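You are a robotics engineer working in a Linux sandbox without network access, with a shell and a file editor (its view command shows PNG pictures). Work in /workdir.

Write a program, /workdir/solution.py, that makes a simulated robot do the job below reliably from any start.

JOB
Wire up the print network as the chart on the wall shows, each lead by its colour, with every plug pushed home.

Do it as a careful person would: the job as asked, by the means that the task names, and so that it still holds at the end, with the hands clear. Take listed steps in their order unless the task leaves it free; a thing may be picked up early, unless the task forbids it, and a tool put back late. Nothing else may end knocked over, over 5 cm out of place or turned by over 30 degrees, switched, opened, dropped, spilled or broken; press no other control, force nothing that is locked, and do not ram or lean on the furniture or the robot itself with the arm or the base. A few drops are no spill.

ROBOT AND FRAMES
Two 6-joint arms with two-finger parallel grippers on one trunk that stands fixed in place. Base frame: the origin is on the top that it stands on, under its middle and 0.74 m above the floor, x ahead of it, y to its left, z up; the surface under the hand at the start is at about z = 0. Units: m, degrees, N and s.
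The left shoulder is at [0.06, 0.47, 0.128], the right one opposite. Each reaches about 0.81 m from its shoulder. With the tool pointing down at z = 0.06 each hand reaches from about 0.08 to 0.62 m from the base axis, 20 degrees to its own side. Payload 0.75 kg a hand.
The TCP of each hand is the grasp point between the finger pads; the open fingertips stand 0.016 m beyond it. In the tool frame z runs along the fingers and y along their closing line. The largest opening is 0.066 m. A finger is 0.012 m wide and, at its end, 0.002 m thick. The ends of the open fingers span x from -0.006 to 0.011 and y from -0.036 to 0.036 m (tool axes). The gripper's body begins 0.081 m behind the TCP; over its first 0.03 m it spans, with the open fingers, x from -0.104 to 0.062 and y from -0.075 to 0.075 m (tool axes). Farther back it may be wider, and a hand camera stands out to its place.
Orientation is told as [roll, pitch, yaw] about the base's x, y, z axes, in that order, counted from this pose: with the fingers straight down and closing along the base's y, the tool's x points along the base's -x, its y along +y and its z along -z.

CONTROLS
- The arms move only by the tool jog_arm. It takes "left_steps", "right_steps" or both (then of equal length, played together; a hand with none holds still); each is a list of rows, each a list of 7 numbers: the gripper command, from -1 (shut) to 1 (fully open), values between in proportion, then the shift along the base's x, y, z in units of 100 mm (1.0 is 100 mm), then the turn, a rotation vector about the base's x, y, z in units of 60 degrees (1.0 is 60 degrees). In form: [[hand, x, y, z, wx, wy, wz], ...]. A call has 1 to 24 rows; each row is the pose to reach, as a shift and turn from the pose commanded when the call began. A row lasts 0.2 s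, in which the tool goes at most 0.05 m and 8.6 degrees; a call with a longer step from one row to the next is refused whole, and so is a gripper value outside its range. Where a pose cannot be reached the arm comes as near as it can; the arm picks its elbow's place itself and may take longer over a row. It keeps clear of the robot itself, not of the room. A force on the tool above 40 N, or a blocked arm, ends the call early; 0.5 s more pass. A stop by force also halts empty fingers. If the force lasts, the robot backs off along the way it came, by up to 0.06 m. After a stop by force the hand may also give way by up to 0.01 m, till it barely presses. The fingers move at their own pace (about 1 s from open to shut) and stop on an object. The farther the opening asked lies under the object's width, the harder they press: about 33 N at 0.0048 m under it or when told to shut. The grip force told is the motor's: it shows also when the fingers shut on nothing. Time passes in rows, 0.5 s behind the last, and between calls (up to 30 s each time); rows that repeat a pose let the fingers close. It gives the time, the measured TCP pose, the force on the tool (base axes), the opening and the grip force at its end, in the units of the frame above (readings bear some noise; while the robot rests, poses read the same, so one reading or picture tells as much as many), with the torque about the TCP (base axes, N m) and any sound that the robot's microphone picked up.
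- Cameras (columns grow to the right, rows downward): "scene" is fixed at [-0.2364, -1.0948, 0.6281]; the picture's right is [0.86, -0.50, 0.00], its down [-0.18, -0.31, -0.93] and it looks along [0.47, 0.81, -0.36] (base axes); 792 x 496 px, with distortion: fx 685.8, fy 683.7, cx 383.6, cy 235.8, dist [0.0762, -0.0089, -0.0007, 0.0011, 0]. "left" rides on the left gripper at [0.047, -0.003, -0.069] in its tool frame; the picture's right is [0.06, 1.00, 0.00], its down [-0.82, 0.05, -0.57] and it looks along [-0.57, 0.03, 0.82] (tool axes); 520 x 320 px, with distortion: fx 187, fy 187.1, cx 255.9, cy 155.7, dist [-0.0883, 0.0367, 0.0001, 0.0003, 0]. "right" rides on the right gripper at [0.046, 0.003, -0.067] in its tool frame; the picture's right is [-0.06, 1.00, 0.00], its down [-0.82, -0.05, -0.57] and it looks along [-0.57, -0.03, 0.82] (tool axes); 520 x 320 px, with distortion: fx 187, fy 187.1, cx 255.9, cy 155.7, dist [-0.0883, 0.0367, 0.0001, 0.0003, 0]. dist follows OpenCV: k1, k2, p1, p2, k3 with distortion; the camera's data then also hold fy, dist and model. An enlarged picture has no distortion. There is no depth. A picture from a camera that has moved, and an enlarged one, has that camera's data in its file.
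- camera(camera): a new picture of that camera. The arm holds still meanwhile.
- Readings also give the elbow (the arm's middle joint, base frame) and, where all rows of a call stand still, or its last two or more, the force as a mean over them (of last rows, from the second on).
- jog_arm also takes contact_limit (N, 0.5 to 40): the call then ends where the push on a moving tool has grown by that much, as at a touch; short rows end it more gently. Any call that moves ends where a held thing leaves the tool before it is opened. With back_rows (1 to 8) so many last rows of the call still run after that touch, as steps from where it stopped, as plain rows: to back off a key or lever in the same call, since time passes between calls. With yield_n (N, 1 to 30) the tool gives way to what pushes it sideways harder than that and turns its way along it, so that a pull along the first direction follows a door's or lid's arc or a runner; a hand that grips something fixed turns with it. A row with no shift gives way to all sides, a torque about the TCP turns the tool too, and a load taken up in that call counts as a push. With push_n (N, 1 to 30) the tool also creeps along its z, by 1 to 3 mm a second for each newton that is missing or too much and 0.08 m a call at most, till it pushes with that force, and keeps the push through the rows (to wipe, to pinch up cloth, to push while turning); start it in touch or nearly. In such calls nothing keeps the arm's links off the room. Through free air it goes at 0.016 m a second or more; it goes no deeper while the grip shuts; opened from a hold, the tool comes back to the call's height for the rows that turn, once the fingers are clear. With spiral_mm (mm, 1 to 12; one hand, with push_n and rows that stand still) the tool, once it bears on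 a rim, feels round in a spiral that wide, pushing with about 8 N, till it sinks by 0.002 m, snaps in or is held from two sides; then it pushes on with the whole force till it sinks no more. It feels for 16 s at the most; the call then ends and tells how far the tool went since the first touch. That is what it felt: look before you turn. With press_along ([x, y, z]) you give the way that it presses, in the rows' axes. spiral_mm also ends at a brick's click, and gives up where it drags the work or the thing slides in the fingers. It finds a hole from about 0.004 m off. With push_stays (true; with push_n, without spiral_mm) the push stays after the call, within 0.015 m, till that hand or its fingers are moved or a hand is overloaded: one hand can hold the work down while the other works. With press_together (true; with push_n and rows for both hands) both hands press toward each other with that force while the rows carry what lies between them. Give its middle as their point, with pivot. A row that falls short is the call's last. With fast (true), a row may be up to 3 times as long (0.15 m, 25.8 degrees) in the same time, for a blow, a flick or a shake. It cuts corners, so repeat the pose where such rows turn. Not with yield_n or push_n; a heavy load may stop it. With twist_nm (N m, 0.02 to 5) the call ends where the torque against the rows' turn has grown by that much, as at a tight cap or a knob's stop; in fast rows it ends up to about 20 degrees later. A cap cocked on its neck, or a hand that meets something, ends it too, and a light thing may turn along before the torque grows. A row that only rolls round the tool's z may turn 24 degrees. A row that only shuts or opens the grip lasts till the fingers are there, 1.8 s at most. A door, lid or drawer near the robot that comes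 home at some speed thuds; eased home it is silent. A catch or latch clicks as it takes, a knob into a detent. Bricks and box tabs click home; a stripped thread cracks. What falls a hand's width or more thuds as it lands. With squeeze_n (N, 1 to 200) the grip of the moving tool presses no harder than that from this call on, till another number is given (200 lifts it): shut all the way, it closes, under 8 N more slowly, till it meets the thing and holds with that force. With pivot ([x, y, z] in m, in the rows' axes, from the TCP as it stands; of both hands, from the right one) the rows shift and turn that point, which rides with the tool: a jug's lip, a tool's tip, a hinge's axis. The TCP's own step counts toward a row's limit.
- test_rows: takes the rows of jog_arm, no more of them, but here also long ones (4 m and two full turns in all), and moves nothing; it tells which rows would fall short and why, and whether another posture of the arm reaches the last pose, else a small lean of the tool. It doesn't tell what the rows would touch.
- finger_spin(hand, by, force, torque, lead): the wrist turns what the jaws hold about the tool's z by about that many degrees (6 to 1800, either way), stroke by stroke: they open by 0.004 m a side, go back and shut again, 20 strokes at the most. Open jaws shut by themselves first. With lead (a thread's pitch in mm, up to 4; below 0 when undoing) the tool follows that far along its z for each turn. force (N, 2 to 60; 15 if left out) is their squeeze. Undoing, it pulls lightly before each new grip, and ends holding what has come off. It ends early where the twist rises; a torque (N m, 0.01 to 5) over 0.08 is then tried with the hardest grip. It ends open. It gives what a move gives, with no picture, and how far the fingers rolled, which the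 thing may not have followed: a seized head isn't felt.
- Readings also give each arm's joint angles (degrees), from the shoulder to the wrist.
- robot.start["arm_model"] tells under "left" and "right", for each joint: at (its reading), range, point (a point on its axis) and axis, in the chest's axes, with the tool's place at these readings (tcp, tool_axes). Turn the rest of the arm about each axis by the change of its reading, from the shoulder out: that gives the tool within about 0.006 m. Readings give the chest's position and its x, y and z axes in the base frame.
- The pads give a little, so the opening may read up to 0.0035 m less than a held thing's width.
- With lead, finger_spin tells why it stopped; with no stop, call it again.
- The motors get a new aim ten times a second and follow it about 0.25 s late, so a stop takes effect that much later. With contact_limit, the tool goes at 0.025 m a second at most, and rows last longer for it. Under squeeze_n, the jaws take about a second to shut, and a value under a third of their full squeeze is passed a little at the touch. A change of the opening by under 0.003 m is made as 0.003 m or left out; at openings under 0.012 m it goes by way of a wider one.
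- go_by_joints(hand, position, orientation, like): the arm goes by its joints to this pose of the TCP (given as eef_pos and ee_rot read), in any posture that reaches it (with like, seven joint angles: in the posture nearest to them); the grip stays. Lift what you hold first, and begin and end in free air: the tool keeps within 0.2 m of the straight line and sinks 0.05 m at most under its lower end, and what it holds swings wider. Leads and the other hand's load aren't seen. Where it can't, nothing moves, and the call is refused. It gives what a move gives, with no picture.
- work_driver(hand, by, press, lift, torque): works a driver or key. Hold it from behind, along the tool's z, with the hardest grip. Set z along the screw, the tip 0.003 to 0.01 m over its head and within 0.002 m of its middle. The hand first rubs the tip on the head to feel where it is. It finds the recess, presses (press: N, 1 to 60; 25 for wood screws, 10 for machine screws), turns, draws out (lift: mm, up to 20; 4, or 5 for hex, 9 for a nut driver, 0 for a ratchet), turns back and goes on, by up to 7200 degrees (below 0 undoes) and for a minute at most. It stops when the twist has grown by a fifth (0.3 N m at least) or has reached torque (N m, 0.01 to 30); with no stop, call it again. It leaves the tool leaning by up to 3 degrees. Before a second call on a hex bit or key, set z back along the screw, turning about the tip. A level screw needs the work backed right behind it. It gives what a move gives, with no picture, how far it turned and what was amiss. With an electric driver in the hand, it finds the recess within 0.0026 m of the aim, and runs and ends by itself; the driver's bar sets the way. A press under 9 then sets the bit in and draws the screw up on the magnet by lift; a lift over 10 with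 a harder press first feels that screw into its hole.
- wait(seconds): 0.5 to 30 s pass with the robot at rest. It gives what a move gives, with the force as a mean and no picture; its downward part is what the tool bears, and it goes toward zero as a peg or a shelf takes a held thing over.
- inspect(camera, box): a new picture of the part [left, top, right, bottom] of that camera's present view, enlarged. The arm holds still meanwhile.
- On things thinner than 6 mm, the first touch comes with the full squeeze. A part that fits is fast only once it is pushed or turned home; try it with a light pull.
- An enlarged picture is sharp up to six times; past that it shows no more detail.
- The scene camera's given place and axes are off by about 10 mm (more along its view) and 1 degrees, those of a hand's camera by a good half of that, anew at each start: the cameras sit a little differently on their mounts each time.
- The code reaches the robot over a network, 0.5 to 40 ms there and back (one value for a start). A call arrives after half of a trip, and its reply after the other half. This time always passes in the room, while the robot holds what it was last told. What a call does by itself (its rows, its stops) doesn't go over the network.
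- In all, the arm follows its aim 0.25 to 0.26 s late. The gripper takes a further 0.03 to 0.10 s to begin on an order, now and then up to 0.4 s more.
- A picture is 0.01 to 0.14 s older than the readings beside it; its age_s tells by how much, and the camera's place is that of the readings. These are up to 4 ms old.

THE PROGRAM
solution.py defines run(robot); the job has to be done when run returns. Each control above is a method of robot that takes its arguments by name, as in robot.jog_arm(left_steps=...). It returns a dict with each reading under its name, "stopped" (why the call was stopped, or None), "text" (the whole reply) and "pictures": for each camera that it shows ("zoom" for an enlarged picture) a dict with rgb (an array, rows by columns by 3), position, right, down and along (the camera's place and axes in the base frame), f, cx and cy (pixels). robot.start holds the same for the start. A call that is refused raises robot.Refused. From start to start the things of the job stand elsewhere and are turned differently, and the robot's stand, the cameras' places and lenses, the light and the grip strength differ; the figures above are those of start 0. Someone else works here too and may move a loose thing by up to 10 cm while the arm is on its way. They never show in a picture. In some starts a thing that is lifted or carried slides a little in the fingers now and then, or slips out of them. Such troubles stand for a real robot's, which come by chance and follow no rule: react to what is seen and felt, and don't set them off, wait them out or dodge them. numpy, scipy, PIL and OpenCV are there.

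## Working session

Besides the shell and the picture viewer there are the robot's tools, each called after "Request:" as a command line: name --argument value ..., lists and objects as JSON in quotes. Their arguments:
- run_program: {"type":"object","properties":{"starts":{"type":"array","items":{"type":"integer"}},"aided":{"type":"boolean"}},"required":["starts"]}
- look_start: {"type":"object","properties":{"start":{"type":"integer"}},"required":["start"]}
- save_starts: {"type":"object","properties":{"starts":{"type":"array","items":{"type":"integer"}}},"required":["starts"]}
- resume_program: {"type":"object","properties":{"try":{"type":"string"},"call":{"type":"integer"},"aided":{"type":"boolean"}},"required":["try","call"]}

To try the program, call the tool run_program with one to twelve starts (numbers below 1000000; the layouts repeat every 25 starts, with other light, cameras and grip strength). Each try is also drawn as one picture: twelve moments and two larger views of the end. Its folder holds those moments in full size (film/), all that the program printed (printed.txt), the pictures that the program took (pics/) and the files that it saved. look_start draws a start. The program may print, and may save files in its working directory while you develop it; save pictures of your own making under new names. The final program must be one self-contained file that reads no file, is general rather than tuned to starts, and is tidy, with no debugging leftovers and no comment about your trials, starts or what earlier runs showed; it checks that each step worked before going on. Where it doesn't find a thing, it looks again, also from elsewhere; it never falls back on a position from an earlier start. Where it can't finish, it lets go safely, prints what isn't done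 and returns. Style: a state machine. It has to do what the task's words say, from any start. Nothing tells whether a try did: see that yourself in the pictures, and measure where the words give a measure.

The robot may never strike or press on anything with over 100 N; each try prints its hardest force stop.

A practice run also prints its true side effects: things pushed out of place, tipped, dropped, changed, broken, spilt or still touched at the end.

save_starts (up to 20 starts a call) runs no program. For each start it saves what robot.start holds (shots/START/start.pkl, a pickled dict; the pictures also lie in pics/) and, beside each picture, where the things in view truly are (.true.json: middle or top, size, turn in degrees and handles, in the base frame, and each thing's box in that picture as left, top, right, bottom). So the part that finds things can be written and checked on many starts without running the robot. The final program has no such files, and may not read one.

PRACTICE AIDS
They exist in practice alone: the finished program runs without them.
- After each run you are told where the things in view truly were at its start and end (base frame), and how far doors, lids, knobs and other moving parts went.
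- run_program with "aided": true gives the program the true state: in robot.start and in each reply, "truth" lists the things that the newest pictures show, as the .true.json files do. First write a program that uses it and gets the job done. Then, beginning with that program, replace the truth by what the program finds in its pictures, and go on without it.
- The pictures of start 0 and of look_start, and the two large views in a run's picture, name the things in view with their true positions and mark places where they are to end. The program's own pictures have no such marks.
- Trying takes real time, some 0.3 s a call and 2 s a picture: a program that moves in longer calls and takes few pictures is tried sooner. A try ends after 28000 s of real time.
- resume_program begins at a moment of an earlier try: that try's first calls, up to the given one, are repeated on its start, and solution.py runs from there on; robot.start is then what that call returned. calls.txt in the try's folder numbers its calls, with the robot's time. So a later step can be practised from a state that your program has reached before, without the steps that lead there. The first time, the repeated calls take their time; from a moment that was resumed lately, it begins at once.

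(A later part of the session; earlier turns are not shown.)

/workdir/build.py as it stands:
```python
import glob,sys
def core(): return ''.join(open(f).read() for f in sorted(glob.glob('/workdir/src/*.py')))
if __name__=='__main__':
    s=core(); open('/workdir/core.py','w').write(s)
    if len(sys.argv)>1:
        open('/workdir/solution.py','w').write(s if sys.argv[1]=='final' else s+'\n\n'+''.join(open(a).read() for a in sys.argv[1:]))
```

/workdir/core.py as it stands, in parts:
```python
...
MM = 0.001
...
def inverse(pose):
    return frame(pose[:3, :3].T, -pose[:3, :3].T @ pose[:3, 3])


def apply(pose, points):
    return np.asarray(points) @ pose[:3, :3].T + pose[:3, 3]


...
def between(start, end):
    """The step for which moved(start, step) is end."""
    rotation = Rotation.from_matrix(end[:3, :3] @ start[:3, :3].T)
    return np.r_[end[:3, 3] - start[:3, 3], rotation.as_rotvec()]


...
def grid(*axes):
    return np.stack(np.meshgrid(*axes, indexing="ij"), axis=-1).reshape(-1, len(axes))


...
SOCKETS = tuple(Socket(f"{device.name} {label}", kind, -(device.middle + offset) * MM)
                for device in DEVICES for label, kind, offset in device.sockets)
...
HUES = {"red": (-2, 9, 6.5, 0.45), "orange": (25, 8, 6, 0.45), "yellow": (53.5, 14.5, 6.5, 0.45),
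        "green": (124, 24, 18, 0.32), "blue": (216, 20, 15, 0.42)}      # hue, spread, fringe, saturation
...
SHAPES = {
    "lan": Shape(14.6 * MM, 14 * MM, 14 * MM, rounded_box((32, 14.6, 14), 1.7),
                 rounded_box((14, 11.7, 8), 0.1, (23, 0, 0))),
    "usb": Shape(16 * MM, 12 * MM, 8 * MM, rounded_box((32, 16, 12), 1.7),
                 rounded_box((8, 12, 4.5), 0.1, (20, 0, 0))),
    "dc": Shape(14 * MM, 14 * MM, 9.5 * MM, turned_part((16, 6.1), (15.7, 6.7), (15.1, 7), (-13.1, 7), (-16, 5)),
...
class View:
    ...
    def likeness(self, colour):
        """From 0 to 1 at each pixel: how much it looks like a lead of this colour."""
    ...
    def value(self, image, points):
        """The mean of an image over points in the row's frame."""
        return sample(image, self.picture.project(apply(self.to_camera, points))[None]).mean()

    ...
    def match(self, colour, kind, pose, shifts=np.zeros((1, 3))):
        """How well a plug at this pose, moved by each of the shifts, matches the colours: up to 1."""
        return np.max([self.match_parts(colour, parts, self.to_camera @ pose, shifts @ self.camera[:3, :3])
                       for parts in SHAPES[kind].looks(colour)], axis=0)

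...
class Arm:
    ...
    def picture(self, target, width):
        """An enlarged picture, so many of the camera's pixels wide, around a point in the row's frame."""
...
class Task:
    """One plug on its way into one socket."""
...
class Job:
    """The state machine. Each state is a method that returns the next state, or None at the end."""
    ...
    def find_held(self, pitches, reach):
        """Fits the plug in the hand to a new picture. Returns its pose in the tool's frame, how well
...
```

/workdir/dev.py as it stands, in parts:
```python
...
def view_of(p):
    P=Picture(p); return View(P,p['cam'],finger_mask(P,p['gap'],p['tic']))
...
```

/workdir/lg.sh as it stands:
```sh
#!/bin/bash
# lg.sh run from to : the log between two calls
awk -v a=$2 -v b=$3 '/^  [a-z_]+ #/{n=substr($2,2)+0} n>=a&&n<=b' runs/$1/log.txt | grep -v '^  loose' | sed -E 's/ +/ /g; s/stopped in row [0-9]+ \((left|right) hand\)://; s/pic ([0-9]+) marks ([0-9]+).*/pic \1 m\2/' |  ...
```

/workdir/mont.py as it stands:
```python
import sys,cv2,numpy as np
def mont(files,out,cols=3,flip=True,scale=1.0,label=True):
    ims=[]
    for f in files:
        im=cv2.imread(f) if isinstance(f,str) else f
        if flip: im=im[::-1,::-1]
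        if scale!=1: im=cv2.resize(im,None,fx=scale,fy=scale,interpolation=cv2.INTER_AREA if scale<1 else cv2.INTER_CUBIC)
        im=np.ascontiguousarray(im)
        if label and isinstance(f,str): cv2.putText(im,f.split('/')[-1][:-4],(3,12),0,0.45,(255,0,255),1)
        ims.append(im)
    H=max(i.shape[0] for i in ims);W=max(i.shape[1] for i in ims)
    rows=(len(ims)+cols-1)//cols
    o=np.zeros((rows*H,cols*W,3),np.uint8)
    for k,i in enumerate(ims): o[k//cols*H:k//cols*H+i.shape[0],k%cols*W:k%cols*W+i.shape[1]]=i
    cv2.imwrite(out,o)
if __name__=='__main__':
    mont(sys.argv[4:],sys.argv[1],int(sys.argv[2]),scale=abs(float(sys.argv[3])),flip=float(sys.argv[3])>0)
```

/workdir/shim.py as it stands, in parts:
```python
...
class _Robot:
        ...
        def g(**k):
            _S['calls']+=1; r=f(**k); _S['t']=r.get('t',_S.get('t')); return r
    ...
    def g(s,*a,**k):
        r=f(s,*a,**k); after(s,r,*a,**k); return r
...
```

```bash
cd /workdir && grep -n "no straight way" runs/04[01]_*/log.txt runs/03[2-9]_*/log.txt | cut -c1-200; echo; cat sm.py; echo; grep -n -B22 "no straight way" runs/041_start37/log.txt | cut -c1-170; grep -n -B25 -A6 "no straight way" runs/041_start30/log.txt | cut -c1-170
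```

```text
runs/041_start30/log.txt:163:  !! SETBACK put_down GATEWAY LAN 2 Unreachable no straight way -> release
runs/041_start37/log.txt:455:  !! SETBACK grasp LABEL PRINTER USB Unreachable no straight way -> release
runs/041_start37/log.txt:465:  !! SETBACK grasp LABEL PRINTER USB Unreachable no straight way -> release
runs/037_start16/log.txt:96:  !! SETBACK release None Unreachable no straight way -> choose

# sm.py RUNPREFIX [v]: one line for each plug (v) or only the troubles
import sys,re,glob
v=len(sys.argv)>2
for d in sorted(glob.glob(f'/workdir/runs/{sys.argv[1]}*')):
    try: L=open(d+'/log.txt').read().split('\n')
    except: continue
    print('###',d.split('/')[-1],[l for l in L if l.startswith('END')])
    cur=None; st=''; out=[]; bad=False; chk=[]
    def flush():
        global cur,bad
        if cur and (v or bad): print(cur)
        cur=None; bad=False
    tip=None
    for l in L:
        m=re.match(r'  (\w+) #(\d+)',l)
        if l.startswith('=='):
            flush(); cur=re.sub(r'\s+',' ',l[3:]); cur=re.sub(r'\[ ?(\S+) (\S+) (\S+) \S+ \S+ (\S+?) ?\]',lambda m:'(%.0f,%.0f,%.0f;%.0f)'%tuple(map(float,m.groups())),cur); bad='INDIRECT' in l; continue
        if m:
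            if st=='align' and tip and cur: cur+=' at(%s,%s,%s)'%tuple(tip[:3])
            if st=='push' and cur: cur+=' push%d->(%s,%s,%s)'%(n-1,*tip[:3]); bad|=n>7
            st=m[1]; n=0
            if st in('approach','take_cord') and cur: cur='#'+m[2]+' '+cur
            if st in('withdraw','put_down') and cur: cur+=' '+st.upper()+'#'+m[2]; bad=True
            if st in ('check','search','finish'): flush()
            if 'RUNUP' in l: cur+=' RU'+l.split()[-1]
            if st=='search': print('  SEARCH #'+m[2])
            continue
        t=re.search(r'tip \[([^\]]*)\]',l)
        if t:
            tip=t[1].split(); n+=1
            if st=='enter' and n==1: cur+=' E:%s(%s,%s,%s)'%('snap' if 'snap' in l else 'sank' if 'sank' in l else 'none',*tip[:3])
        if 'held [' in l and st=='examine' and cur:
            h=re.search(r'held \[([^\]]*)\] (\S+)',l); x=h[1].split(); cur+=' h(%s,%s,%s|%s)'%(x[0],x[2],x[4],h[2])
        if 'INSOCKET' in l and st=='check': x=l.split(); chk.append('' if abs(float(x[-3])-.5)<1.6 and float(x[-1])>.55 and abs(float(x[-5]))<7 else ' '.join(x[1:-6])+':'+x[-5]+'°/'+x[-3]+'/'+x[-1])
        if 'SETBACK' in l:
            if cur: cur+=' !!'+re.sub(r' [A-Z][A-Z 12]+ (Setback|Unreachable)',':',l[13:150]).split(' -> ')[0]; bad=True
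            else: print(l[:200])
        elif re.search('leant|blocked|limit|thud|Error|left the|heard: (?!snap)',l):
            s=' <<'+re.sub(r'.*gap \S+','',l)[:90]+'>>'
            if cur: cur+=s; bad=True
            else: print(l[:200])
    flush(); print('  check',len(chk),' '.join(c for c in chk if c))

433-    #339 tip [-15.    0.4   6.3  -0.1  -0.1   0. ] F [-5.  -7.1  0.5] gap 14.8 
434-    pic 76 marks 548 548 [-0.1  0.   0.3 -0.1 -0.  -0. ] chi 0
435-    held [  3.4  -0.  -13.8  -0.4   0.5   0.1] 0.81 was 0.80 [  3.4 -13.7  -0.3] gap 14.8 32.7
436-    #341 tip [-8.3 -1.3  4.7 -0.  -0.1 -0. ] F [-4.8 -6.7  1.9] gap 14.8 
437-    #342 tip [-5.6  0.3  2.8  0.1 -0.2 -0.1] F [-4.9 -6.8  1. ] gap 14.8 
438-    #343 tip [-1.4 -1.3  1.7  0.2  0.   0.4] F [-4.  -4.8  1.3] gap 14.8 
439-  enter #343 t=536.2
440-    #344 tip [3.  0.8 0.4 0.  1.5 3.2] F [-10.3   3.2   0.7] gap 14.8 the right went: [0.0044, -0.0018, 0.0005]
441-    #345 tip [ 3.3  0.3  0.7 -0.   1.5  3.3] F [-0.4 -3.2 -1.3] gap 14.8 stopped in row 2 (right hand): the force on the tool changed by as much as was asked; the com
442-  push #345 t=554.5
443-    #346 tip [3.1 0.8 0.4 0.  0.1 0.3] F [-14.6  -7.8  -3.3] gap 14.8 
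444-    #347 tip [ 7.2  0.4  0.4 -0.1 -0.3  0.2] F [-18.5  -6.3  -5.6] gap 14.8 heard: snap
445-    #348 tip [ 7.3 -0.   0.5 -0.1 -0.3  0. ] F [-0.3 -2.9 -2.4] gap 14.8 
446-  release #348 t=557.6
447-    pic 77 marks 1321 1321 [-0.4  0.1 -0.1 -0.   0.1  0.1] chi 1
448-  loose red(-33,-257,13,1.0) gre(-38,-207,52,0.7)
449-  choose #352 t=562.4
450-== grey LABEL PRINTER USB right 15  [ -38.1 -207.     5.9    0.1    0.6   52. ] 0.73
451-  approach #352 t=562.4
452-    pic 78 marks 0 0 [ 0.  0.  0.  0.  0. -0.] chi 0
453-    covered 0.00
454-  grasp #355 t=567.0
455:  !! SETBACK grasp LABEL PRINTER USB Unreachable no straight way -> release
456-  release #355 t=567.0
457-    pic 79 marks 1388 1388 [-0.4  0.   0.1 -0.   0.1  0.1] chi 1
458-  loose red(-33,-257,13,1.0) gre(-38,-207,53,0.8)
459-  choose #359 t=572.9
460-== grey LABEL PRINTER USB right 15  [ -38.2 -206.9    5.9    0.2    0.9   53. ] 0.77
461-  approach #359 t=572.9
462-    pic 80 marks 0 0 [ 0.  0.  0. -0. -0. -0.] chi 0
463-    covered 0.00
464-  grasp #362 t=577.6
465:  !! SETBACK grasp LABEL PRINTER USB Unreachable no straight way -> release
138-    held [ 3.3 -0.2 -9.4  0.3 -5.1  0.1] 0.93 was 0.91 [ 3.9 -9.7 -0.7] gap 13.7 32.9
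139-  align #116 t=183.0
140-    #117 tip [-36.7  -3.5  13.4  -0.1   0.2  -0.1] F [ 1.6 -2.9  3.4] gap 13.7 
141-    #118 tip [-14.3   1.6   5.5   0.2   0.1   0. ] F [-6.3 12.4  0.4] gap 13.7 
142-    pic 31 marks 509 509 [ 0.1 -0.3  0.1 -0.1  0.1  0. ] chi 0
143-    held [ 1.4 -0.4 -8.9  0.1 -4.1 -0.1] 0.91 was 0.94 [ 3.3 -9.4 -5.1] gap 13.7 33.4
144-    #120 tip [-9.6 -0.6  3.5  0.1  0.1  0. ] F [-6.4 11.2  0.1] gap 13.7 
145-    #121 tip [-2.8  1.   3.   0.  -0.1 -0.1] F [-3.3  6.2  1.3] gap 13.7 
146-    #122 tip [-2.1 -0.6  3.1 -0.6 -0.2 -0.2] F [ 1.1 -3.   2.3] gap 13.7 
147-    #123 tip [-2.9  0.9  0.8 -0.1 -0.  -0.1] F [-1.7  3.2  1. ] gap 13.7 
148-  enter #123 t=189.4
149-    #124 tip [ 5.2 -3.6  4.3  0.4  2.8 -2.9] F [-18.    9.6   1.8] gap 13.7 the left went: [0.007, -0.0019, 0.0092]
150-    #125 tip [ 4.  -4.6 -0.3  0.9  2.9 -3. ] F [  6.4 -11.4  -0.2] gap 13.7 stopped in row 2 (left hand): the force on the tool changed by as much as was asked; the c
151-  push #125 t=208.1
152-    #126 tip [ 5.3 -3.8  4.3 -0.6  0.5  0.1] F [-10.2  -1.9   1.5] gap 14.0 
153-    #127 tip [ 5.3 -4.6  4.4 -0.4  0.3 -0. ] F [  6.  -11.5  -1.1] gap 13.7 
154-  withdraw #127 t=210.2
155-    #128 tip [-28.  -25.5  -2.5  -0.3   1.5  -2.9] F [ 1.2 -0.5 -2.8] gap 13.7 
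156-    #129 tip [-38.    0.7  12.   -0.1   0.    0.1] F [  7.8 -15.1  -0.6] gap 13.7 
157-  examine #129 t=212.5
158-    pic 32 marks 153 153 [ 0.3  0.3  0.2 -0.  -0.1  0.1] chi 1
159-    held [ 2.  -0.4 -9.3  1.3 22.   0.5] 0.70 was 0.17 [ 3.3 -9.4 -5.1] gap 13.7 32.8
160-  !! SETBACK examine GATEWAY LAN 2 Setback the plug has slid too far in the fingers -> put_down
161-  put_down #131 t=214.4
162-    spot [-90.  -52.1   0. ]
163:  !! SETBACK put_down GATEWAY LAN 2 Unreachable no straight way -> release
164-  release #132 t=217.5
165-    pic 33 marks 1067 1067 [-0.2 -0.3  0.3  0.  -0.   0.1] chi 1
166-  loose red(-111,-332,26,1.0;-126,-285,29,1.0) ora(-74,-380,24,1.0) yel(-34,141,-4,0.9;-30,195,-4,0.9) gre(-121,-52,-6,1.0;-128,-5,44,0.9) blu(-128,131,4,1.0;-131,185
167-  choose #136 t=223.1
168-== yellow GATEWAY WAN left 35  [-34.5 141.3   7.    0.6  -0.4  -3.9] 0.93
169-  approach #136 t=223.1
```

```bash
cd /workdir && python3 - <<'E'
import glob,re
for f in sorted(glob.glob('runs/0[34]*_start*/log.txt')):
    if int(f[5:8])<32 or int(f[5:8])>41: continue
    L=open(f).read().split('\n'); st=''
    for i,l in enumerate(L):
        m=re.match(r'  (\w+) #(\d+)',l)
        if m: st=m.group(1); c=m.group(2)
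        m=re.match(r'    held \[(.*?)\] (\S+) was (\S+) \[(.*?)\]',l)
        if m and st=='align':
            s,b=float(m.group(2)),float(m.group(3))
            if s>max(.7,b+.2):
                nxt=[x.split()[0] for x in L[i:i+40] if re.match(r'  (\w+) #(\d+)',x)][:4]
                print(f[5:-8],c,re.sub(' +',' ',l),nxt)
E
```

```text
040_start28 443  held [ 3.3 0. -11. 0.8 -0.2 -0.1] 0.95 was 0.61 [ 3. -9.6 -7.2] gap 13.7 33.2 ['enter', 'push', 'release', 'choose']
041_start27 235  held [ 4. 0.1 -10.7 0.2 0.1 0.5] 0.77 was 0.52 [ 4.4 -9.9 -7.5] gap 13.8 33.1 ['enter', 'withdraw', 'examine', 'align']
041_start33 343  held [ 0.8 0. -11.4 0.2 1. -0.8] 0.97 was 0.72 [ 0.8 -9.8 -8.9] gap 13.9 33.3 ['enter', 'withdraw', 'examine', 'align']
041_start33 353  held [ 0.5 0. -11.4 0.3 1.7 0.1] 0.94 was 0.69 [ 0.6 -10. -8.6] gap 13.8 33.2 ['enter', 'withdraw', 'examine', 'align']
041_start33 365  held [ 0.6 0. -11.6 0.1 1.3 0.5] 0.95 was 0.74 [ 0.8 -10.3 -10.2] gap 13.8 32.3 ['enter', 'withdraw', 'examine', 'align']
041_start33 378  held [ 0.4 -0. -11.6 0.3 2.6 -0. ] 0.89 was 0.63 [ 0.7 -10.5 -8.8] gap 13.8 33.3 ['enter', 'withdraw', 'put_down', 'release']
041_start33 434  held [ 9.9 0.1 -10.8 0.3 17.9 -1.3] 0.73 was 0.41 [ 4.6 -13.1 -0.7] gap 14.7 33.1 ['enter', 'withdraw', 'examine', 'align']
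041_start38 233  held [ 3.3 0.1 -11.7 0.4 -0.4 0.3] 0.93 was 0.72 [ 3.1 -10.3 -6.6] gap 13.8 31.9 ['enter', 'push', 'release', 'choose']
```

```bash
cd /workdir && ./lg.sh 041_start33 330 425 150; cat lv.py | head -40
```

```text
 choose #331 t=511.5
== blue GATEWAY LAN 1 left 20 [-169. 133.6 7.3 -1.5 0.5 -44.5] 0.92
 approach #331 t=511.5
 pic 71 m0
 covered 0.00
 grasp #334 t=515.9 RUNUP 12
 #335 err [-13.4 12.8 17.9] F [ 1.5 -0.2 4.2] gap 25.8 
 #336 err [-8.5 7.6 0. ] F [-2. 2.7 2.9] gap 25.8 
 #337 err [-2.6 2.5 -1.7] F [-9.8 9.1 7.5] gap 25.8 
 #338 err [ 1.8 -1.5 -0.2] F [-5.1 3.7 1.9] gap 25.8 
 #339 err [ 2.6 -2.1 0.7] F [-3.8 3.6 1.1] gap 13.9 
 lift #339 t=521.1
 pic 72 m0
 covered 0.00
 examine #341 t=523.2
 pic 73 m0
 held [ 0.8 -0. -9.8 0.2 -8.9 -1.1] 0.79 was 0.93 [ 0.6 -11.1 0.9] gap 13.9 32.8
 align #343 t=526.0
 #344 tip [-42. -0.2 29.2 0.3 0.5 0. ] F [ 7.2 -6.4 -1.6] gap 13.9 
 #345 tip [-13.2 0.7 10.4 -0.1 -0.1 0. ] F [-9.5 8.3 -0.5] gap 13.9 
 pic 74 m386
 held [ 0.8 0. -11.4 0.2 1. -0.8] 0.97 was 0.72 [ 0.8 -9.8 -8.9] gap 13.9 33.3
 #347 tip [-5.4 -3.2 8.6 2.8 3.7 0.6] F [-5.8 5.3 -0.2] gap 13.9 
 #348 tip [-0.6 -2.8 7.8 2.6 2.7 1.1] F [-1.4 -2.4 5.2] gap 13.9 
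 enter #348 t=530.8
 #349 tip [-0.6 -6.1 1.4 3.2 6.5 -1.2] F [-0.6 0.6 -0.4] gap 13.8 the left went: [0.0011, -0.0009, 0.0018]  the force on the tool passed its limit at 
 withdraw #349 t=544.8
 #350 tip [-27.4 -24.6 -14.4 0.7 2.9 -2.5] F [ 10.6 -12.2 -2.1] gap 13.8 
 #351 tip [-39.2 1.6 8.9 0.2 0.3 -0.1] F [10. -9.9 -1. ] gap 13.8 
 examine #351 t=547.0
 pic 75 m0
 held [ 0.6 -0.1 -10. 0.1 -8.6 -0.3] 0.76 was 0.94 [ 0.8 -11.4 1. ] gap 13.8 32.9
 align #353 t=548.8
 #354 tip [-40.8 0. 28.6 0.2 0.3 -0.4] F [ 2.1 -2.7 -4.9] gap 13.8 
 #355 tip [-14.6 1.8 9.9 -0.1 0.1 0.2] F [-8.8 8.2 -0.1] gap 13.8 
 pic 76 m355
 held [ 0.5 0. -11.4 0.3 1.7 0.1] 0.94 was 0.69 [ 0.6 -10. -8.6] gap 13.8 33.2
 #357 tip [-8.9 0.4 6.2 -0.1 0. 0.2] F [-9.5 10.2 -1.8] gap 13.8 
 #358 tip [-3.7 1.2 3.5 0.1 0.1 -0.3] F [-9.9 9.1 -1.8] gap 13.8 
 #359 tip [-1. -0. 3. 0. -0.3 -0. ] F [-10.4 10.1 -0.5] gap 13.8 
 enter #359 t=554.2
 #360 tip [ 0.8 -3.2 -10.5 2.2 2.8 -3.5] F [-30.6 13.7 -3. ] gap 13.8 the left went: [0.0008, -0.0004, -0.0113]
 #361 tip [ 0. -4. -11.7 2.4 2.9 -3.5] F [ 8.2 -7.6 1.5] gap 13.8  the force on the tool changed by as much as was asked; the commanded pose now lies 
 withdraw #361 t=564.8
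 #362 tip [-26.8 -22. -27. 0.7 2.6 -2.6] F [ 11.9 -12.7 -1.4] gap 13.8 
 #363 tip [-38.9 1.4 10.5 0.2 -0.2 -0. ] F [ 11.6 -10.7 -0.3] gap 13.8 
 examine #363 t=567.2
 pic 77 m0
 held [ 0.8 -0.1 -10.3 0. -10.2 -0.1] 0.87 was 0.84 [ 0.6 -10. -8.6] gap 13.8 33.2
 align #365 t=568.9
 #366 tip [-38.9 0.3 32.3 -0.3 0.2 -0.2] F [ 11.4 -12. -0.9] gap 13.8 
 #367 tip [-15.3 0.9 12.4 0.1 0.1 -0.2] F [-11.3 10.2 -2.3] gap 13.8 
 pic 78 m347
 held [ 0.6 0. -11.6 0.1 1.3 0.5] 0.95 was 0.74 [ 0.8 -10.3 -10.2] gap 13.8 32.3
 #369 tip [-9.4 2.1 8.7 0.1 0.2 -0.1] F [-9.7 8.6 -1.3] gap 13.8 
 #370 tip [-5.3 -0.3 6.7 -0.1 -0. 0. ] F [-10.8 9.8 -2. ] gap 13.8 
 #371 tip [-2.5 1.9 5. -0. -0. 0. ] F [-10.8 9.3 -1.3] gap 13.8 
 #372 tip [-1.6 1. 3.6 -0. -0. 0. ] F [-10.8 10.6 -0.8] gap 13.8 
 enter #372 t=575.6
 #373 tip [ 4.5 -0.3 7.1 0.9 2.9 -5.9] F [-31.4 10.2 0. ] gap 13.8 the left went: [0.0042, 0.0037, 0.0052]
 #374 tip [ 4.5 -0.5 7.3 1.1 3. -5.7] F [10.6 -8.9 6.2] gap 13.8  the force on the tool changed by as much as was asked; the commanded pose now lies o
 withdraw #374 t=594.0
 #375 tip [-23.1 -20.9 -8.3 0.6 2.6 -2.9] F [ 12.9 -13.9 0.4] gap 13.8 
 #376 tip [-38.7 0.8 8.5 0.4 0.2 -0.2] F [ 11.4 -11.2 -1.8] gap 13.8 
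 examine #376 t=596.2
 pic 79 m0
 held [ 0.7 -0. -10.5 0.2 -8.8 -0.4] 0.79 was 0.84 [ 0.8 -10.3 -10.2] gap 13.8 33.0
 align #378 t=597.9
 #379 tip [-39. 0.5 27.4 -0.2 0.2 -0.4] F [ 11.6 -11.8 0.4] gap 13.8 
 #380 tip [-16.6 1.6 8.1 0.2 0.3 -0. ] F [-8.7 8.7 -1.3] gap 13.8 
 pic 80 m305
 held [ 0.4 -0. -11.6 0.3 2.6 -0. ] 0.89 was 0.63 [ 0.7 -10.5 -8.8] gap 13.8 33.3
 #382 tip [-9. 1.3 4.6 0.1 0.1 0. ] F [-10.4 9.8 -1.1] gap 13.8 
 #383 tip [-6. -0.4 2. 0.1 0. -0.1] F [-10. 8.6 -1. ] gap 13.8 
 #384 tip [-1.7 0.6 2. -0.2 -0.3 -0. ] F [-3.8 3.2 0.2] gap 13.8 
 #385 tip [-2.6 1. 0.4 -0.1 0.1 -0.1] F [-7. 7.3 -0.1] gap 13.8 
 #386 tip [-2.4 2.2 -0.8 0.3 0.1 -0.1] F [-10.2 9.1 -1.5] gap 13.8 
 #387 tip [-1.4 1.7 -0.4 0.1 -0. 0.2] F [-6. 5.9 0.6] gap 13.8 
 enter #387 t=605.8
 #388 tip [ 3.3 -7.3 -1.1 -0.2 3.7 -3.1] F [ 8.2 -7.7 1.6] gap 13.9 the left went: [0.0038, -0.0012, 0.0025]  the force on the tool passed its limit a
 withdraw #388 t=622.0
 #389 tip [-24.9 -27.1 -16.8 0.5 2.9 -2.5] F [ 13.1 -13.6 -0.9] gap 13.9 
 #390 tip [-39.4 0.8 8.4 0.3 0.1 -0.2] F [ 11.2 -10.9 -1.2] gap 13.9 
 put_down #390 t=624.4
 spot [-90. 1. 0.]
 release #392 t=627.0
 pic 81 m984
 choose #396 t=631.5
== blue GATEWAY LAN 1 left 35 [-90.6 6.7 7.1 -0.2 0.2 -25.8] 0.99
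 approach #396 t=631.5
 pic 82 m356
 covered 0.00
 grasp #399 t=635.6
 #400 err [-11.8 4.5 12.2] F [-5.2 6.1 2.1] gap 25.9 
 #401 err [0.5 0.3 0.2] F [-5.1 6.4 3.6] gap 25.9 
 #402 err [0.5 0.1 0.2] F [-4.3 4.9 2. ] gap 13.8 
 lift #402 t=639.1
 pic 83 m653
 covered 0.03
 examine #404 t=641.2
 pic 84 m330
 held [-2.7 0. -9.8 0. 5.8 0.1] 1.00 was 1.00 [ -1.4 -10.5 3.4] gap 13.8 32.6
 !! SETBACK examine GATEWAY LAN 1 Setback the plug has slid too far in the fingers -> put_down
 put_down #406 t=643.5
 spot [-150. -0.3 0. ]
 release #408 t=647.1
 pic 85 m935
 choose #412 t=651.9
== blue GATEWAY LAN 1 left 25 INDIRECT-CORD [-153.2 6.1 7.3 -0.9 0.8 -37.8] 0.98
 take_cord #412 t=651.9
 pic 86 m0
 cord 7 7 6 7 7 7 7 6 7 8 6 6
 cordgrasp left [-188. 34.9 17.6 0. -30. -44.7]
 descended [-1.2 -0.3 -0.3] gap 2.2
 drag #418 t=661.8
 spot [-90. 5.7 0. ]
 release #419 t=665.0
 pic 87 m973
 choose #423 t=669.7
== grey LABEL PRINTER USB right 30 [ -37.4 -242.2 6.1 -0.4 -0.1 18.6] 0.46
 approach #423 t=669.7
 pic 88 m210
 covered 0.00
# lv.py run cols scale expr : pictures with fits drawn
from dev import *
from mont import mont
L,_=pickle.load(open(f'runs/{sys.argv[1]}/pics.pkl','rb')); ims=[]; k=float(sys.argv[3])
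for i,p in enumerate(L):
    if eval(sys.argv[4]):
        V=type('V',(),dict(picture=Picture(p),to_camera=inverse(p['cam']))); im=canvas(V,k)
        if len(sys.argv)<6:
            for c,kind,pose in p['fits']: draw(im,V,kind,pose,k)
            for T,sh in p.get('cord',()): cv2.circle(im,np.int32(V.picture.project(apply(V.to_camera,T[:3,3]))*k),2,(255,0,255),-1)
            if 'grip' in p:
                for u in V.picture.project(apply(V.to_camera@p['grip'],hand_points(NARROW)[:4])): cv2.circle(im,np.int32(u*k),3,(255,255,0),-1)
        im=np.ascontiguousarray(im[::-1,::-1]); cv2.putText(im,f"{i} {p['tag']}",(3,14),0,0.5,(255,0,255),1); ims.append(im)
mont(ims,'v/a.png',int(sys.argv[2]),flip=False)
```

```bash
cd /workdir && python3 lv.py 041_start33 2 0.9 'i in (73,74,75,76)'
```

```text
(no output)
```

View /workdir/v/a.png

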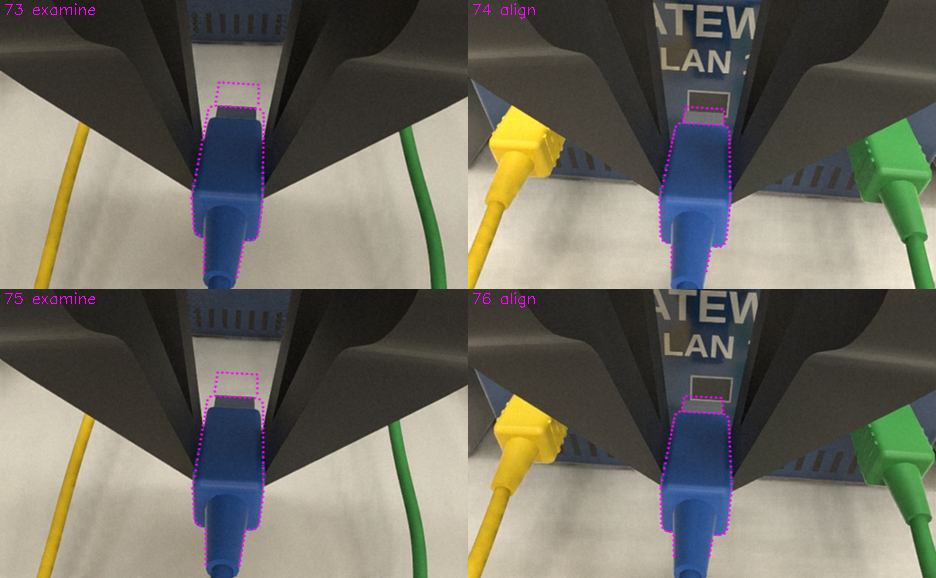

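```bash
cd /workdir && cat dev.py; cat ed.py; cat t12.py | head -30; du -sh runs; df -h /workdir | tail -1
```

```text
# development helpers on top of core
import sys,pickle,time,os
sys.path.insert(0,'/workdir')
from core import *
np.set_printoptions(precision=2,suppress=True,linewidth=170)
U=np.r_[[1e3]*3,[1/DEG]*3]
FR=Fronts()
LOG=[]
def snap(arm,box,tag='',**kw):
    r=arm.robot.inspect(camera=arm.hand,box=[float(b) for b in box]); d=dict(r['pictures']['zoom'])
    d.update(hand=arm.hand,tag=tag,truth=r.get('truth'),cam=arm.camera,tool=arm.tool,gap=arm.gap,q=arm.joints,lean=arm.lean,tic=arm.calibration.tool_in_camera,row=arm.calibration.row(),**kw)
    LOG.append(d); return Picture(d)
def observe(arm,P,hidden=None,wide=False):
    c=arm.calibration; cam,S,_=c.predict(arm.joints,arm.lean); sd=np.sqrt(np.diag(S))
    start=cam; reaches=(1.6,1,.6,.4,.4)
    if hidden is None: hidden=finger_mask(P,arm.gap,c.tool_in_camera)
    if wide:
        start=FR.search(P,cam,np.arange(-0.11,0.09,0.01),[0],np.array([-4,0,4])*DEG,(120,25))[0]; reaches=(4,3,2.5,2,1.6,1,.6,.4,.4)
    elif sd[:3].max()>1.5*MM:
        start=FR.search(P,cam,np.arange(-1,2)*sd[0],[0],[0],(15,15))[0]; reaches=(3,2,1.6,1,.6,.4,.4)
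    seen,I,m=FR.fit(P,start,cam,S,hidden,reaches)
    d=between(cam,seen); chi=d@np.linalg.solve(S,d)
    print('  obs',arm.hand[0],len(m),d*U,'chi %.1f'%chi,'sd',sd*U)
    if len(m)>60 and chi<120: c.correct(arm.joints,arm.lean,seen,I)
    LOG[-1].update(prior=cam,S=S,start=start,seen=seen,n=len(m),cam=arm.camera,tool=arm.tool)
def setup(arm):
    s=arm.side; c=arm.calibration; B=inverse(c.row())
    arm.move(B@frame(tilted(-10),[0.30,0.22*s,0.17]),opening=0.03,rest=1)
    t,share=fit_fingers(snap(arm,[130,60,390,220],'finger'),arm.gap,c.tool_in_camera); print('fingers',share,between(c.tool_in_camera,t)*U)
    c.tool_in_camera=t; c.camera_in_tool=inverse(t)
    arm.move(B@frame(tilted(25),[0.33,0.15*s,0.17]),opening=FULL_GAP,rest=1)
    observe(arm,snap(arm,[130,40,390,200],'far'),wide=True); print(c.state[:3]*[1e3,1e3,1/DEG])
    for y,d,tl,yw in (((0.0,0.2,(25,35,15),(15,30,0)),(0.23,0.17,(15,25),(-15,0)),(0.02,0.16,(35,25,45),(0,15,30))) if s>0 else ((-0.17,0.2,(25,35,15),(15,30,0)),(-0.43,0.17,(15,25),(-15,0)),(-0.17,0.16,(35,25,45),(0,15,30)))):
        v=arm.viewpoint(np.array([0,y,0.05]),d,3,tl,yw)
        if v is None: print('no view',y); continue
        arm.travel(v); observe(arm,snap(arm,[130,60,390,220],'cal'))
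    print(c.state[:3]*[1e3,1e3,1/DEG],c.state[3:9]/DEG,c.state[9:15]/DEG)
def show(arm,t=''):
    r=arm.reply; h=arm.hand; T=arm.tool
    print(t,'t=%.1f'%r['t'],T[:3,3]*1e3,'F',r[h+'_force'],'gap',r[h+'_finger_gap'],r[h+'_grasp_force'],r['stopped'] or '',[l for l in r['text'].split('\n') if not l.startswith(('left_','right_','chest','t:','left joints','right joints'))])
def save(**kw): pickle.dump((LOG,kw),open('pics.pkl','wb'))
def settle(arm,G,n=4,tol=0.4*MM,**kw):
    for i in range(n):
        arm.move(G,**kw); e=between(arm.tool,G); print('   err',e*U)
        if np.linalg.norm(e[:3])<tol and np.linalg.norm(e[3:])<0.4*DEG: break
def revive(robot,hand,cal,lean,opening):
    a=Arm.__new__(Arm); a.robot,a.hand=robot,hand; a.side=1 if hand=='left' else -1
    a.kinematics=cal.kinematics; a.calibration=cal; a.take_in(robot.start); a.aim=a.joints+lean*FRICTION; a.opening=opening; a.home_joints=a.joints
    return a
def raw(a,rows,**kw):
    g=2*a.opening/FULL_GAP-1
    a.take_in(a.robot.jog_arm(**{a.hand+'_steps':[[g,*map(float,np.array(r)/U/([.1]*3+[60*DEG]*3))] for r in rows]},**kw))
def truth(a,name):
    for t in a.reply.get('truth') or []:
        if name in t['name']: print('   ',t['name'],t['centre'],t.get('yaw'),t.get('tilt'))
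KP=np.array([68,230,260,50,90,10.])
def sounds(a): return [l for l in a.reply['text'].split('\n') if not l.startswith(('left_','right_','chest','t:','left joints','right joints'))]
KIND=dict(red='dc',orange='dc',yellow='lan',green='lan',blue='lan',black='usb',grey='usb')
def view_of(p):
    P=Picture(p); return View(P,p['cam'],finger_mask(P,p['gap'],p['tic']))
def canvas(V,k=2): return cv2.resize(np.uint8(V.picture.rgb[:,:,::-1]),None,fx=k,fy=k,interpolation=cv2.INTER_CUBIC)
def draw(im,V,kind,pose,k=2,col=(255,0,255),nose=True):
    sh=SHAPES[kind]
    for parts,cov in (((sh.body,BOOT),(CORD,)),((sh.nose,),(sh.body,)))[:1+nose]:
        pts,_=silhouette(V.picture,V.to_camera@pose,parts,cov,1.2*MM)
        for u in V.picture.project(pts): cv2.circle(im,np.int32((u*k+k/2-.5)*16),10,col,-1,cv2.LINE_AA,4)
def eul(T): return Rotation.from_matrix(T[:3,:3]).as_euler('xyz',degrees=True)
def sub(path,old,new,count=1):
    path='/workdir/'+{'A':'src/50_arm.py','J':'src/70_job.py','P':'src/40_plugs.py','C':'src/45_chart.py','S':'shim.py','R':'src/30_row.py','G':'src/10_geom.py','F':'src/35_fingers.py'}.get(path,path)
    s=open(path).read(); assert old in s,(path,old); open(path,'w').write(s.replace(old,new,count))
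from dev import *
from mont import mont
import glob
class FA:
    def reaches(s,*p): return True
ims=[]; k=0.56
for d in sorted(sum((glob.glob(f"runs/{r}_*") for r in sys.argv[1:]),[])):
    L,_=pickle.load(open(d+'/pics.pkl','rb'))
    for i,p in enumerate(L):
        if p['tag']!='take_cord' or d.endswith('041_start29') and i>150: continue
        t=p['task']; V=view_of(p); j=Job.__new__(Job); j.left=j.right=FA(); j.seated={SOCKETS[s] for s in p['seated']}
        T=min([f[2] for f in p['fits'] if f[0]==t['colour']]+[shifted(t['plug'],[0,0,.005])],key=lambda T:np.linalg.norm(T[:3,3]-t['plug'][:3,3]))
        j.task=Task(t['colour'],SOCKETS[t['socket']],Plug(T,1),j.left,30); im=canvas(V,k); t0=time.time()
        px=lambda x:np.int32(k*V.picture.project(apply(V.to_camera,x)))
        for c,s in V.follow_cord(t['colour'],T,17): cv2.circle(im,px(c[:3,3]),1,(255,255,255),-1)
        try:
            _,G,pull=j.plan_drag(V)
            for u in px(apply(G,hand_points(NARROW)[:4])): cv2.circle(im,u,2,(255,255,0),-1)
            cv2.arrowedLine(im,*(px(apply(G,[0.002,0,0.016])+d*pull) for d in (0,1)),(255,0,255),1)
        except Setback: pass
        im=np.ascontiguousarray(im[::-1,::-1]); cv2.putText(im,f"s{d.split('start')[1]} {i} {t['colour']} {time.time()-t0:.1f}s",(3,14),0,0.45,(255,0,255),1); ims.append(im)
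print(len(ims)); mont(ims[:30],'v/a.png',5,flip=False)
4.1G	runs
/dev/vda        252G  5.7G   76G   7% /
```

```bash
cd /workdir && cat > t13.py <<'E'
# extracts the examine/align picture pairs
from dev import *
import glob
out=[]
for d in sorted(sum((glob.glob(f"runs/{r}_*") for r in sys.argv[1:]),[])):
    L,_=pickle.load(open(d+'/pics.pkl','rb'))
    for i,(p,q) in enumerate(zip(L,L[1:])):
        if p['tag']=='examine' and q['tag']=='align' and not(d.endswith('041_start29') and i>40): out.append((d[5:],i,p,q))
pickle.dump(out,open('held.pkl','wb')); print(len(out))
E
python3 build.py && python3 t13.py 034 037 040 041 && cat > t14.py <<'E'
from dev import *
from types import SimpleNamespace as N
D=pickle.load(open('held.pkl','rb'))
def fit(p,held,pitches,reach):
    t=p['task']; V=view_of(p); j=Job.__new__(Job); j.task=Task(t['colour'],SOCKETS[t['socket']],None,N(tool=p['tool']),30,held=held); j.look_at_held=lambda:V
    return j.find_held(pitches,reach)
R=[]
for d,i,p,q in D:
    t=p['task']
    if t['colour'] not in sys.argv[1:]: continue
    a,sa,wa=fit(p,t['held'],(0,-4,4,-8,8,-13,13,-19,19,-26,26),9); b,sb,wb=fit(q,a,(0,-4,4,-8,8,-13,13),6)
    tip=SHAPES[t['kind']].tip; e=between(np.eye(4),inverse(t['held'])@a)*U; f=between(np.eye(4),inverse(a)@b)*U; g=(apply(inverse(a)@b,tip)-tip)*1e3
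    R.append([t['colour'],*g,f[4],sa,sb]); 
    if abs(g[2])>1.3 or abs(f[4])>4 or abs(e[4])>6: print(d,i,t['colour'],'ex',e[[0,2,4]].round(1),'%.2f/%.2f'%(sa,wa),'al',f[[0,2,4]].round(1),'%.2f/%.2f'%(sb,wb),'tip',g.round(1))
for c in sys.argv[1:]:
    X=np.array([r[1:] for r in R if r[0]==c]); print(c,len(X),'mean',X.mean(0),'sd',X.std(0))
E
time python3 t14.py blue
```

```text
465
034_start9 44 blue ex [-0.6  0.5 -2.7] 0.92/0.86 al [-0.6 -0.1  3.8] 0.81/0.87 tip [-0.6  0.  -2.1]
041_start27 54 blue ex [-0.7  0.7  2. ] 0.67/0.78 al [-0.5 -0.6  7.6] 0.77/0.53 tip [-0.8 -0.1 -4.6]
041_start27 56 blue ex [-0.1  0.1  0.5] 0.72/0.69 al [-0.7 -0.5  7.8] 0.72/0.60 tip [-1.  -0.2 -4.6]
041_start30 65 blue ex [ 0.1 -0.2  0.3] 0.95/0.94 al [-1.2  0.1  5.3] 0.91/0.88 tip [-1.3  0.3 -2.7]
041_start30 71 blue ex [-4.1  1.8  6.6] 0.70/0.87 al [-0.9  0.3 -0.8] 0.61/0.62 tip [-0.9 -0.3  0.7]
041_start31 74 blue ex [-0.3  0.2 -2.1] 0.86/0.97 al [-1.3  0.3  3.8] 0.87/0.84 tip [-1.3  0.1 -1.7]
041_start33 77 blue ex [ 0.1 -0.3 -0.9] 0.84/0.84 al [-0.4 -1.2 10.8] 0.95/0.69 tip [-0.9  0.3 -6.8]
041_start33 79 blue ex [-0.3 -1.7 12.1] 0.88/0.84 al [-0.7  0.7  1.1] 0.91/0.90 tip [-0.7 -0.1  0.1]
041_start33 100 blue ex [-1.2 -0.2  8.8] 0.94/0.60 al [-2.2  1.   3.1] 0.79/0.78 tip [-2.2 -0.2 -0.6]
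blue 73 mean [-0.67 -0.08 -0.24  1.14  0.89  0.86] sd [0.63 0.17 1.19 1.96 0.08 0.1 ]
real	0m28.808s
user	0m28.481s
sys	0m0.317s
```

```bash
cd /workdir && python3 lv.py 041_start27 2 0.9 'i in (54,55,56,57)' && cp v/a.png v/b.png && python3 - <<'E'
from dev import *
D=pickle.load(open('held.pkl','rb'))
# saturation of body and nose of held plugs, by colour
for c in HUES:
    R=[]
    for d,i,p,q in D:
        t=p['task']
        if t['colour']!=c: continue
        V=view_of(p); T=q['task']['held']; T=p['tool']@T; sh=SHAPES[t['kind']]
        sat=np.float32(np.ptp(V.relative,axis=2)/(V.relative.max(axis=2)+0.1))
        h=sh.height/2/MM
        b=V.value(sat,apply(T,grid([6,9,12],[-2,0,2],[h])*MM)); n=V.value(sat,apply(T,grid([16+sh.nose_length/MM-2],[-1,0,1],[4 if t['kind']=='lan' else 2.5])*MM))
        nl=V.value(V.likeness(c),apply(T,grid([16+sh.nose_length/MM-2],[-1,0,1],[4 if t['kind']=='lan' else 2.5])*MM))
        R.append([b,n,nl])
    R=np.array(R); print(c,len(R)); print(np.percentile(R,[0,5,50,90,95,100],axis=0).T)
E
```

```text
red 64
[[0.35 0.39 0.48 0.53 0.55 0.61]
 [0.   0.11 0.39 0.47 0.49 0.52]
 [0.   0.02 0.81 1.   1.   1.  ]]
orange 65
[[0.45 0.47 0.58 0.68 0.7  0.72]
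 [0.02 0.03 0.44 0.63 0.65 0.67]
 [0.   0.   0.94 1.   1.   1.  ]]
yellow 63
[[0.4  0.6  0.67 0.7  0.7  0.72]
 [0.   0.01 0.03 0.09 0.1  0.4 ]
 [0.   0.   0.   0.   0.   0.86]]
green 69
[[0.27 0.34 0.38 0.42 0.43 0.46]
 [0.01 0.01 0.03 0.06 0.27 0.29]
 [0.   0.   0.   0.   0.   0.7 ]]
blue 73
[[0.43 0.44 0.56 0.59 0.6  0.62]
 [0.   0.   0.01 0.06 0.09 0.59]
 [0.   0.   0.   0.   0.   1.  ]]
```

View /workdir/v/b.png

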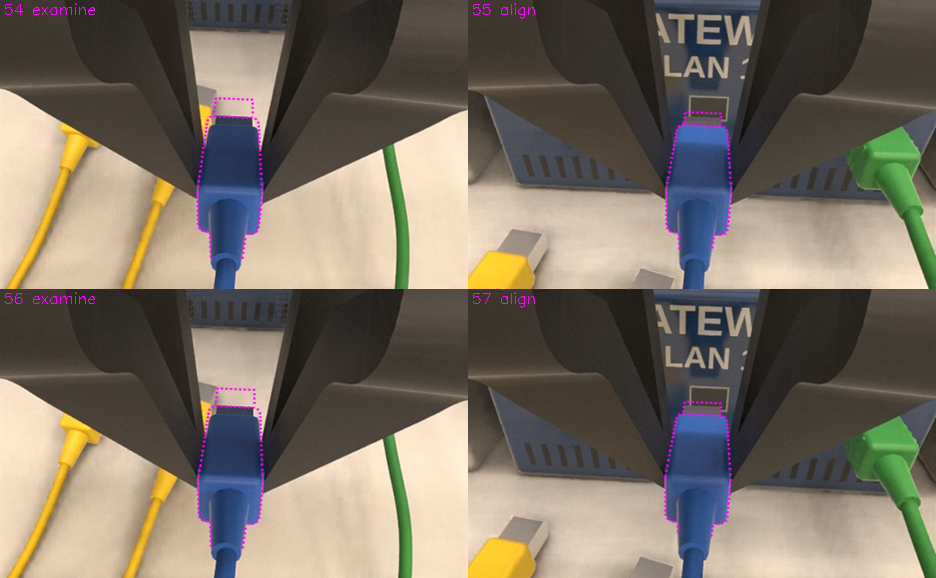

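```bash
cd /workdir && python3 - <<'E'
from dev import *
D=pickle.load(open('held.pkl','rb'))
for d,i,p,q in D:
    t=p['task']
    if t['colour']!='blue': continue
    V=view_of(p); T=inverse(q['tool'])@q['fits'][-1][2]; T=p['tool']@T
    sat=np.float32(np.ptp(V.relative,axis=2)/(V.relative.max(axis=2)+0.1)); lev=np.float32(V.relative.mean(axis=2))
    pts=[(0,7),(8,7),(13,7),(26,4),(28.5,4)]
    s=[V.value(sat,apply(T,grid([x],[-2,0,2],[z])*MM)) for x,z in pts]; l=[V.value(lev,apply(T,grid([x],[-2,0,2],[z])*MM)) for x,z in pts]
    if s[4]>.15 or min(s[:3])<.46: print(d,i,np.array(s),np.array(l))
E
```

```text
037_start16 76 [0.46 0.56 0.62 0.25 0.03] [0.25 0.35 0.53 0.35 0.83]
041_start30 71 [0.55 0.6  0.31 0.57 0.41] [0.41 0.53 0.67 0.52 0.6 ]
041_start31 79 [0.45 0.52 0.57 0.06 0.01] [0.26 0.33 0.45 0.4  0.58]
041_start33 100 [0.51 0.51 0.37 0.05 0.01] [0.25 0.3  0.33 0.69 0.9 ]
```

```bash
cd /workdir && python3 - <<'E'
from dev import *
from mont import mont
D=pickle.load(open('held.pkl','rb')); ims=[]
for d,i,p,q in D:
    if (d,i) in (('041_start33',73),('041_start27',54),('040_start28',97),('041_start38',50)) or d in('040_start28','041_start38') and p['task']['colour']=='blue' and len(ims)<12:
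        V=view_of(p); sat=np.float32(np.ptp(V.relative,axis=2)/(V.relative.max(axis=2)+0.1))
        cut=lambda im:cv2.resize(np.ascontiguousarray(im[::-1,::-1][60:200,200:320]),None,fx=2,fy=2,interpolation=cv2.INTER_NEAREST)
        ims+=[cut(np.uint8(V.picture.rgb[:,:,::-1])),cut(np.uint8(np.dstack([V.likeness('blue')]*3)*255))]
        print(d,i); 
        col=np.c_[V.picture.rgb[::-1,::-1][105:150:3,262],sat[::-1,::-1][105:150:3,262]*100].round().astype(int)
        if len(ims)<7: print(col.T)
mont(ims,'v/a.png',6,flip=False)
E
```

```text
040_start28 57
[[136 138 140 139 140 142  94  71  69  55  42  39  38  36  36]
 [132 133 135 134 135 137  91  68  69  71  67  62  57  53  53]
 [121 122 124 124 125 126  83  66  68 107 116 104  97  88  83]
 [  1   1   0   0   0   0   1   3  11  47  60  58  56  54  53]]
040_start28 92
[[156 158 159 159 127  64  64  64  60  33  32  32  33  30  30]
 [150 154 154 154 126  70  70  70  70  51  49  49  49  47  46]
 [138 141 142 141 121  78  79  77  85  81  80  79  77  74  72]
 [  0   0   0   0   6  21  23  23  33  52  53  53  52  52  52]]
041_start27 54
[[216 216 216 219 216 216 215 213 125  52  54  54  44  42  45]
 [198 195 196 198 197 196 195 194 119  60  63  66  63  60  65]
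 [177 176 176 178 176 175 176 174 115  75  78  87  97  95  98]
 [  1   1   1   1   1   1   1   1  11  35  36  42  53  55  54]]
041_start33 73
041_start38 53
041_start38 58
```

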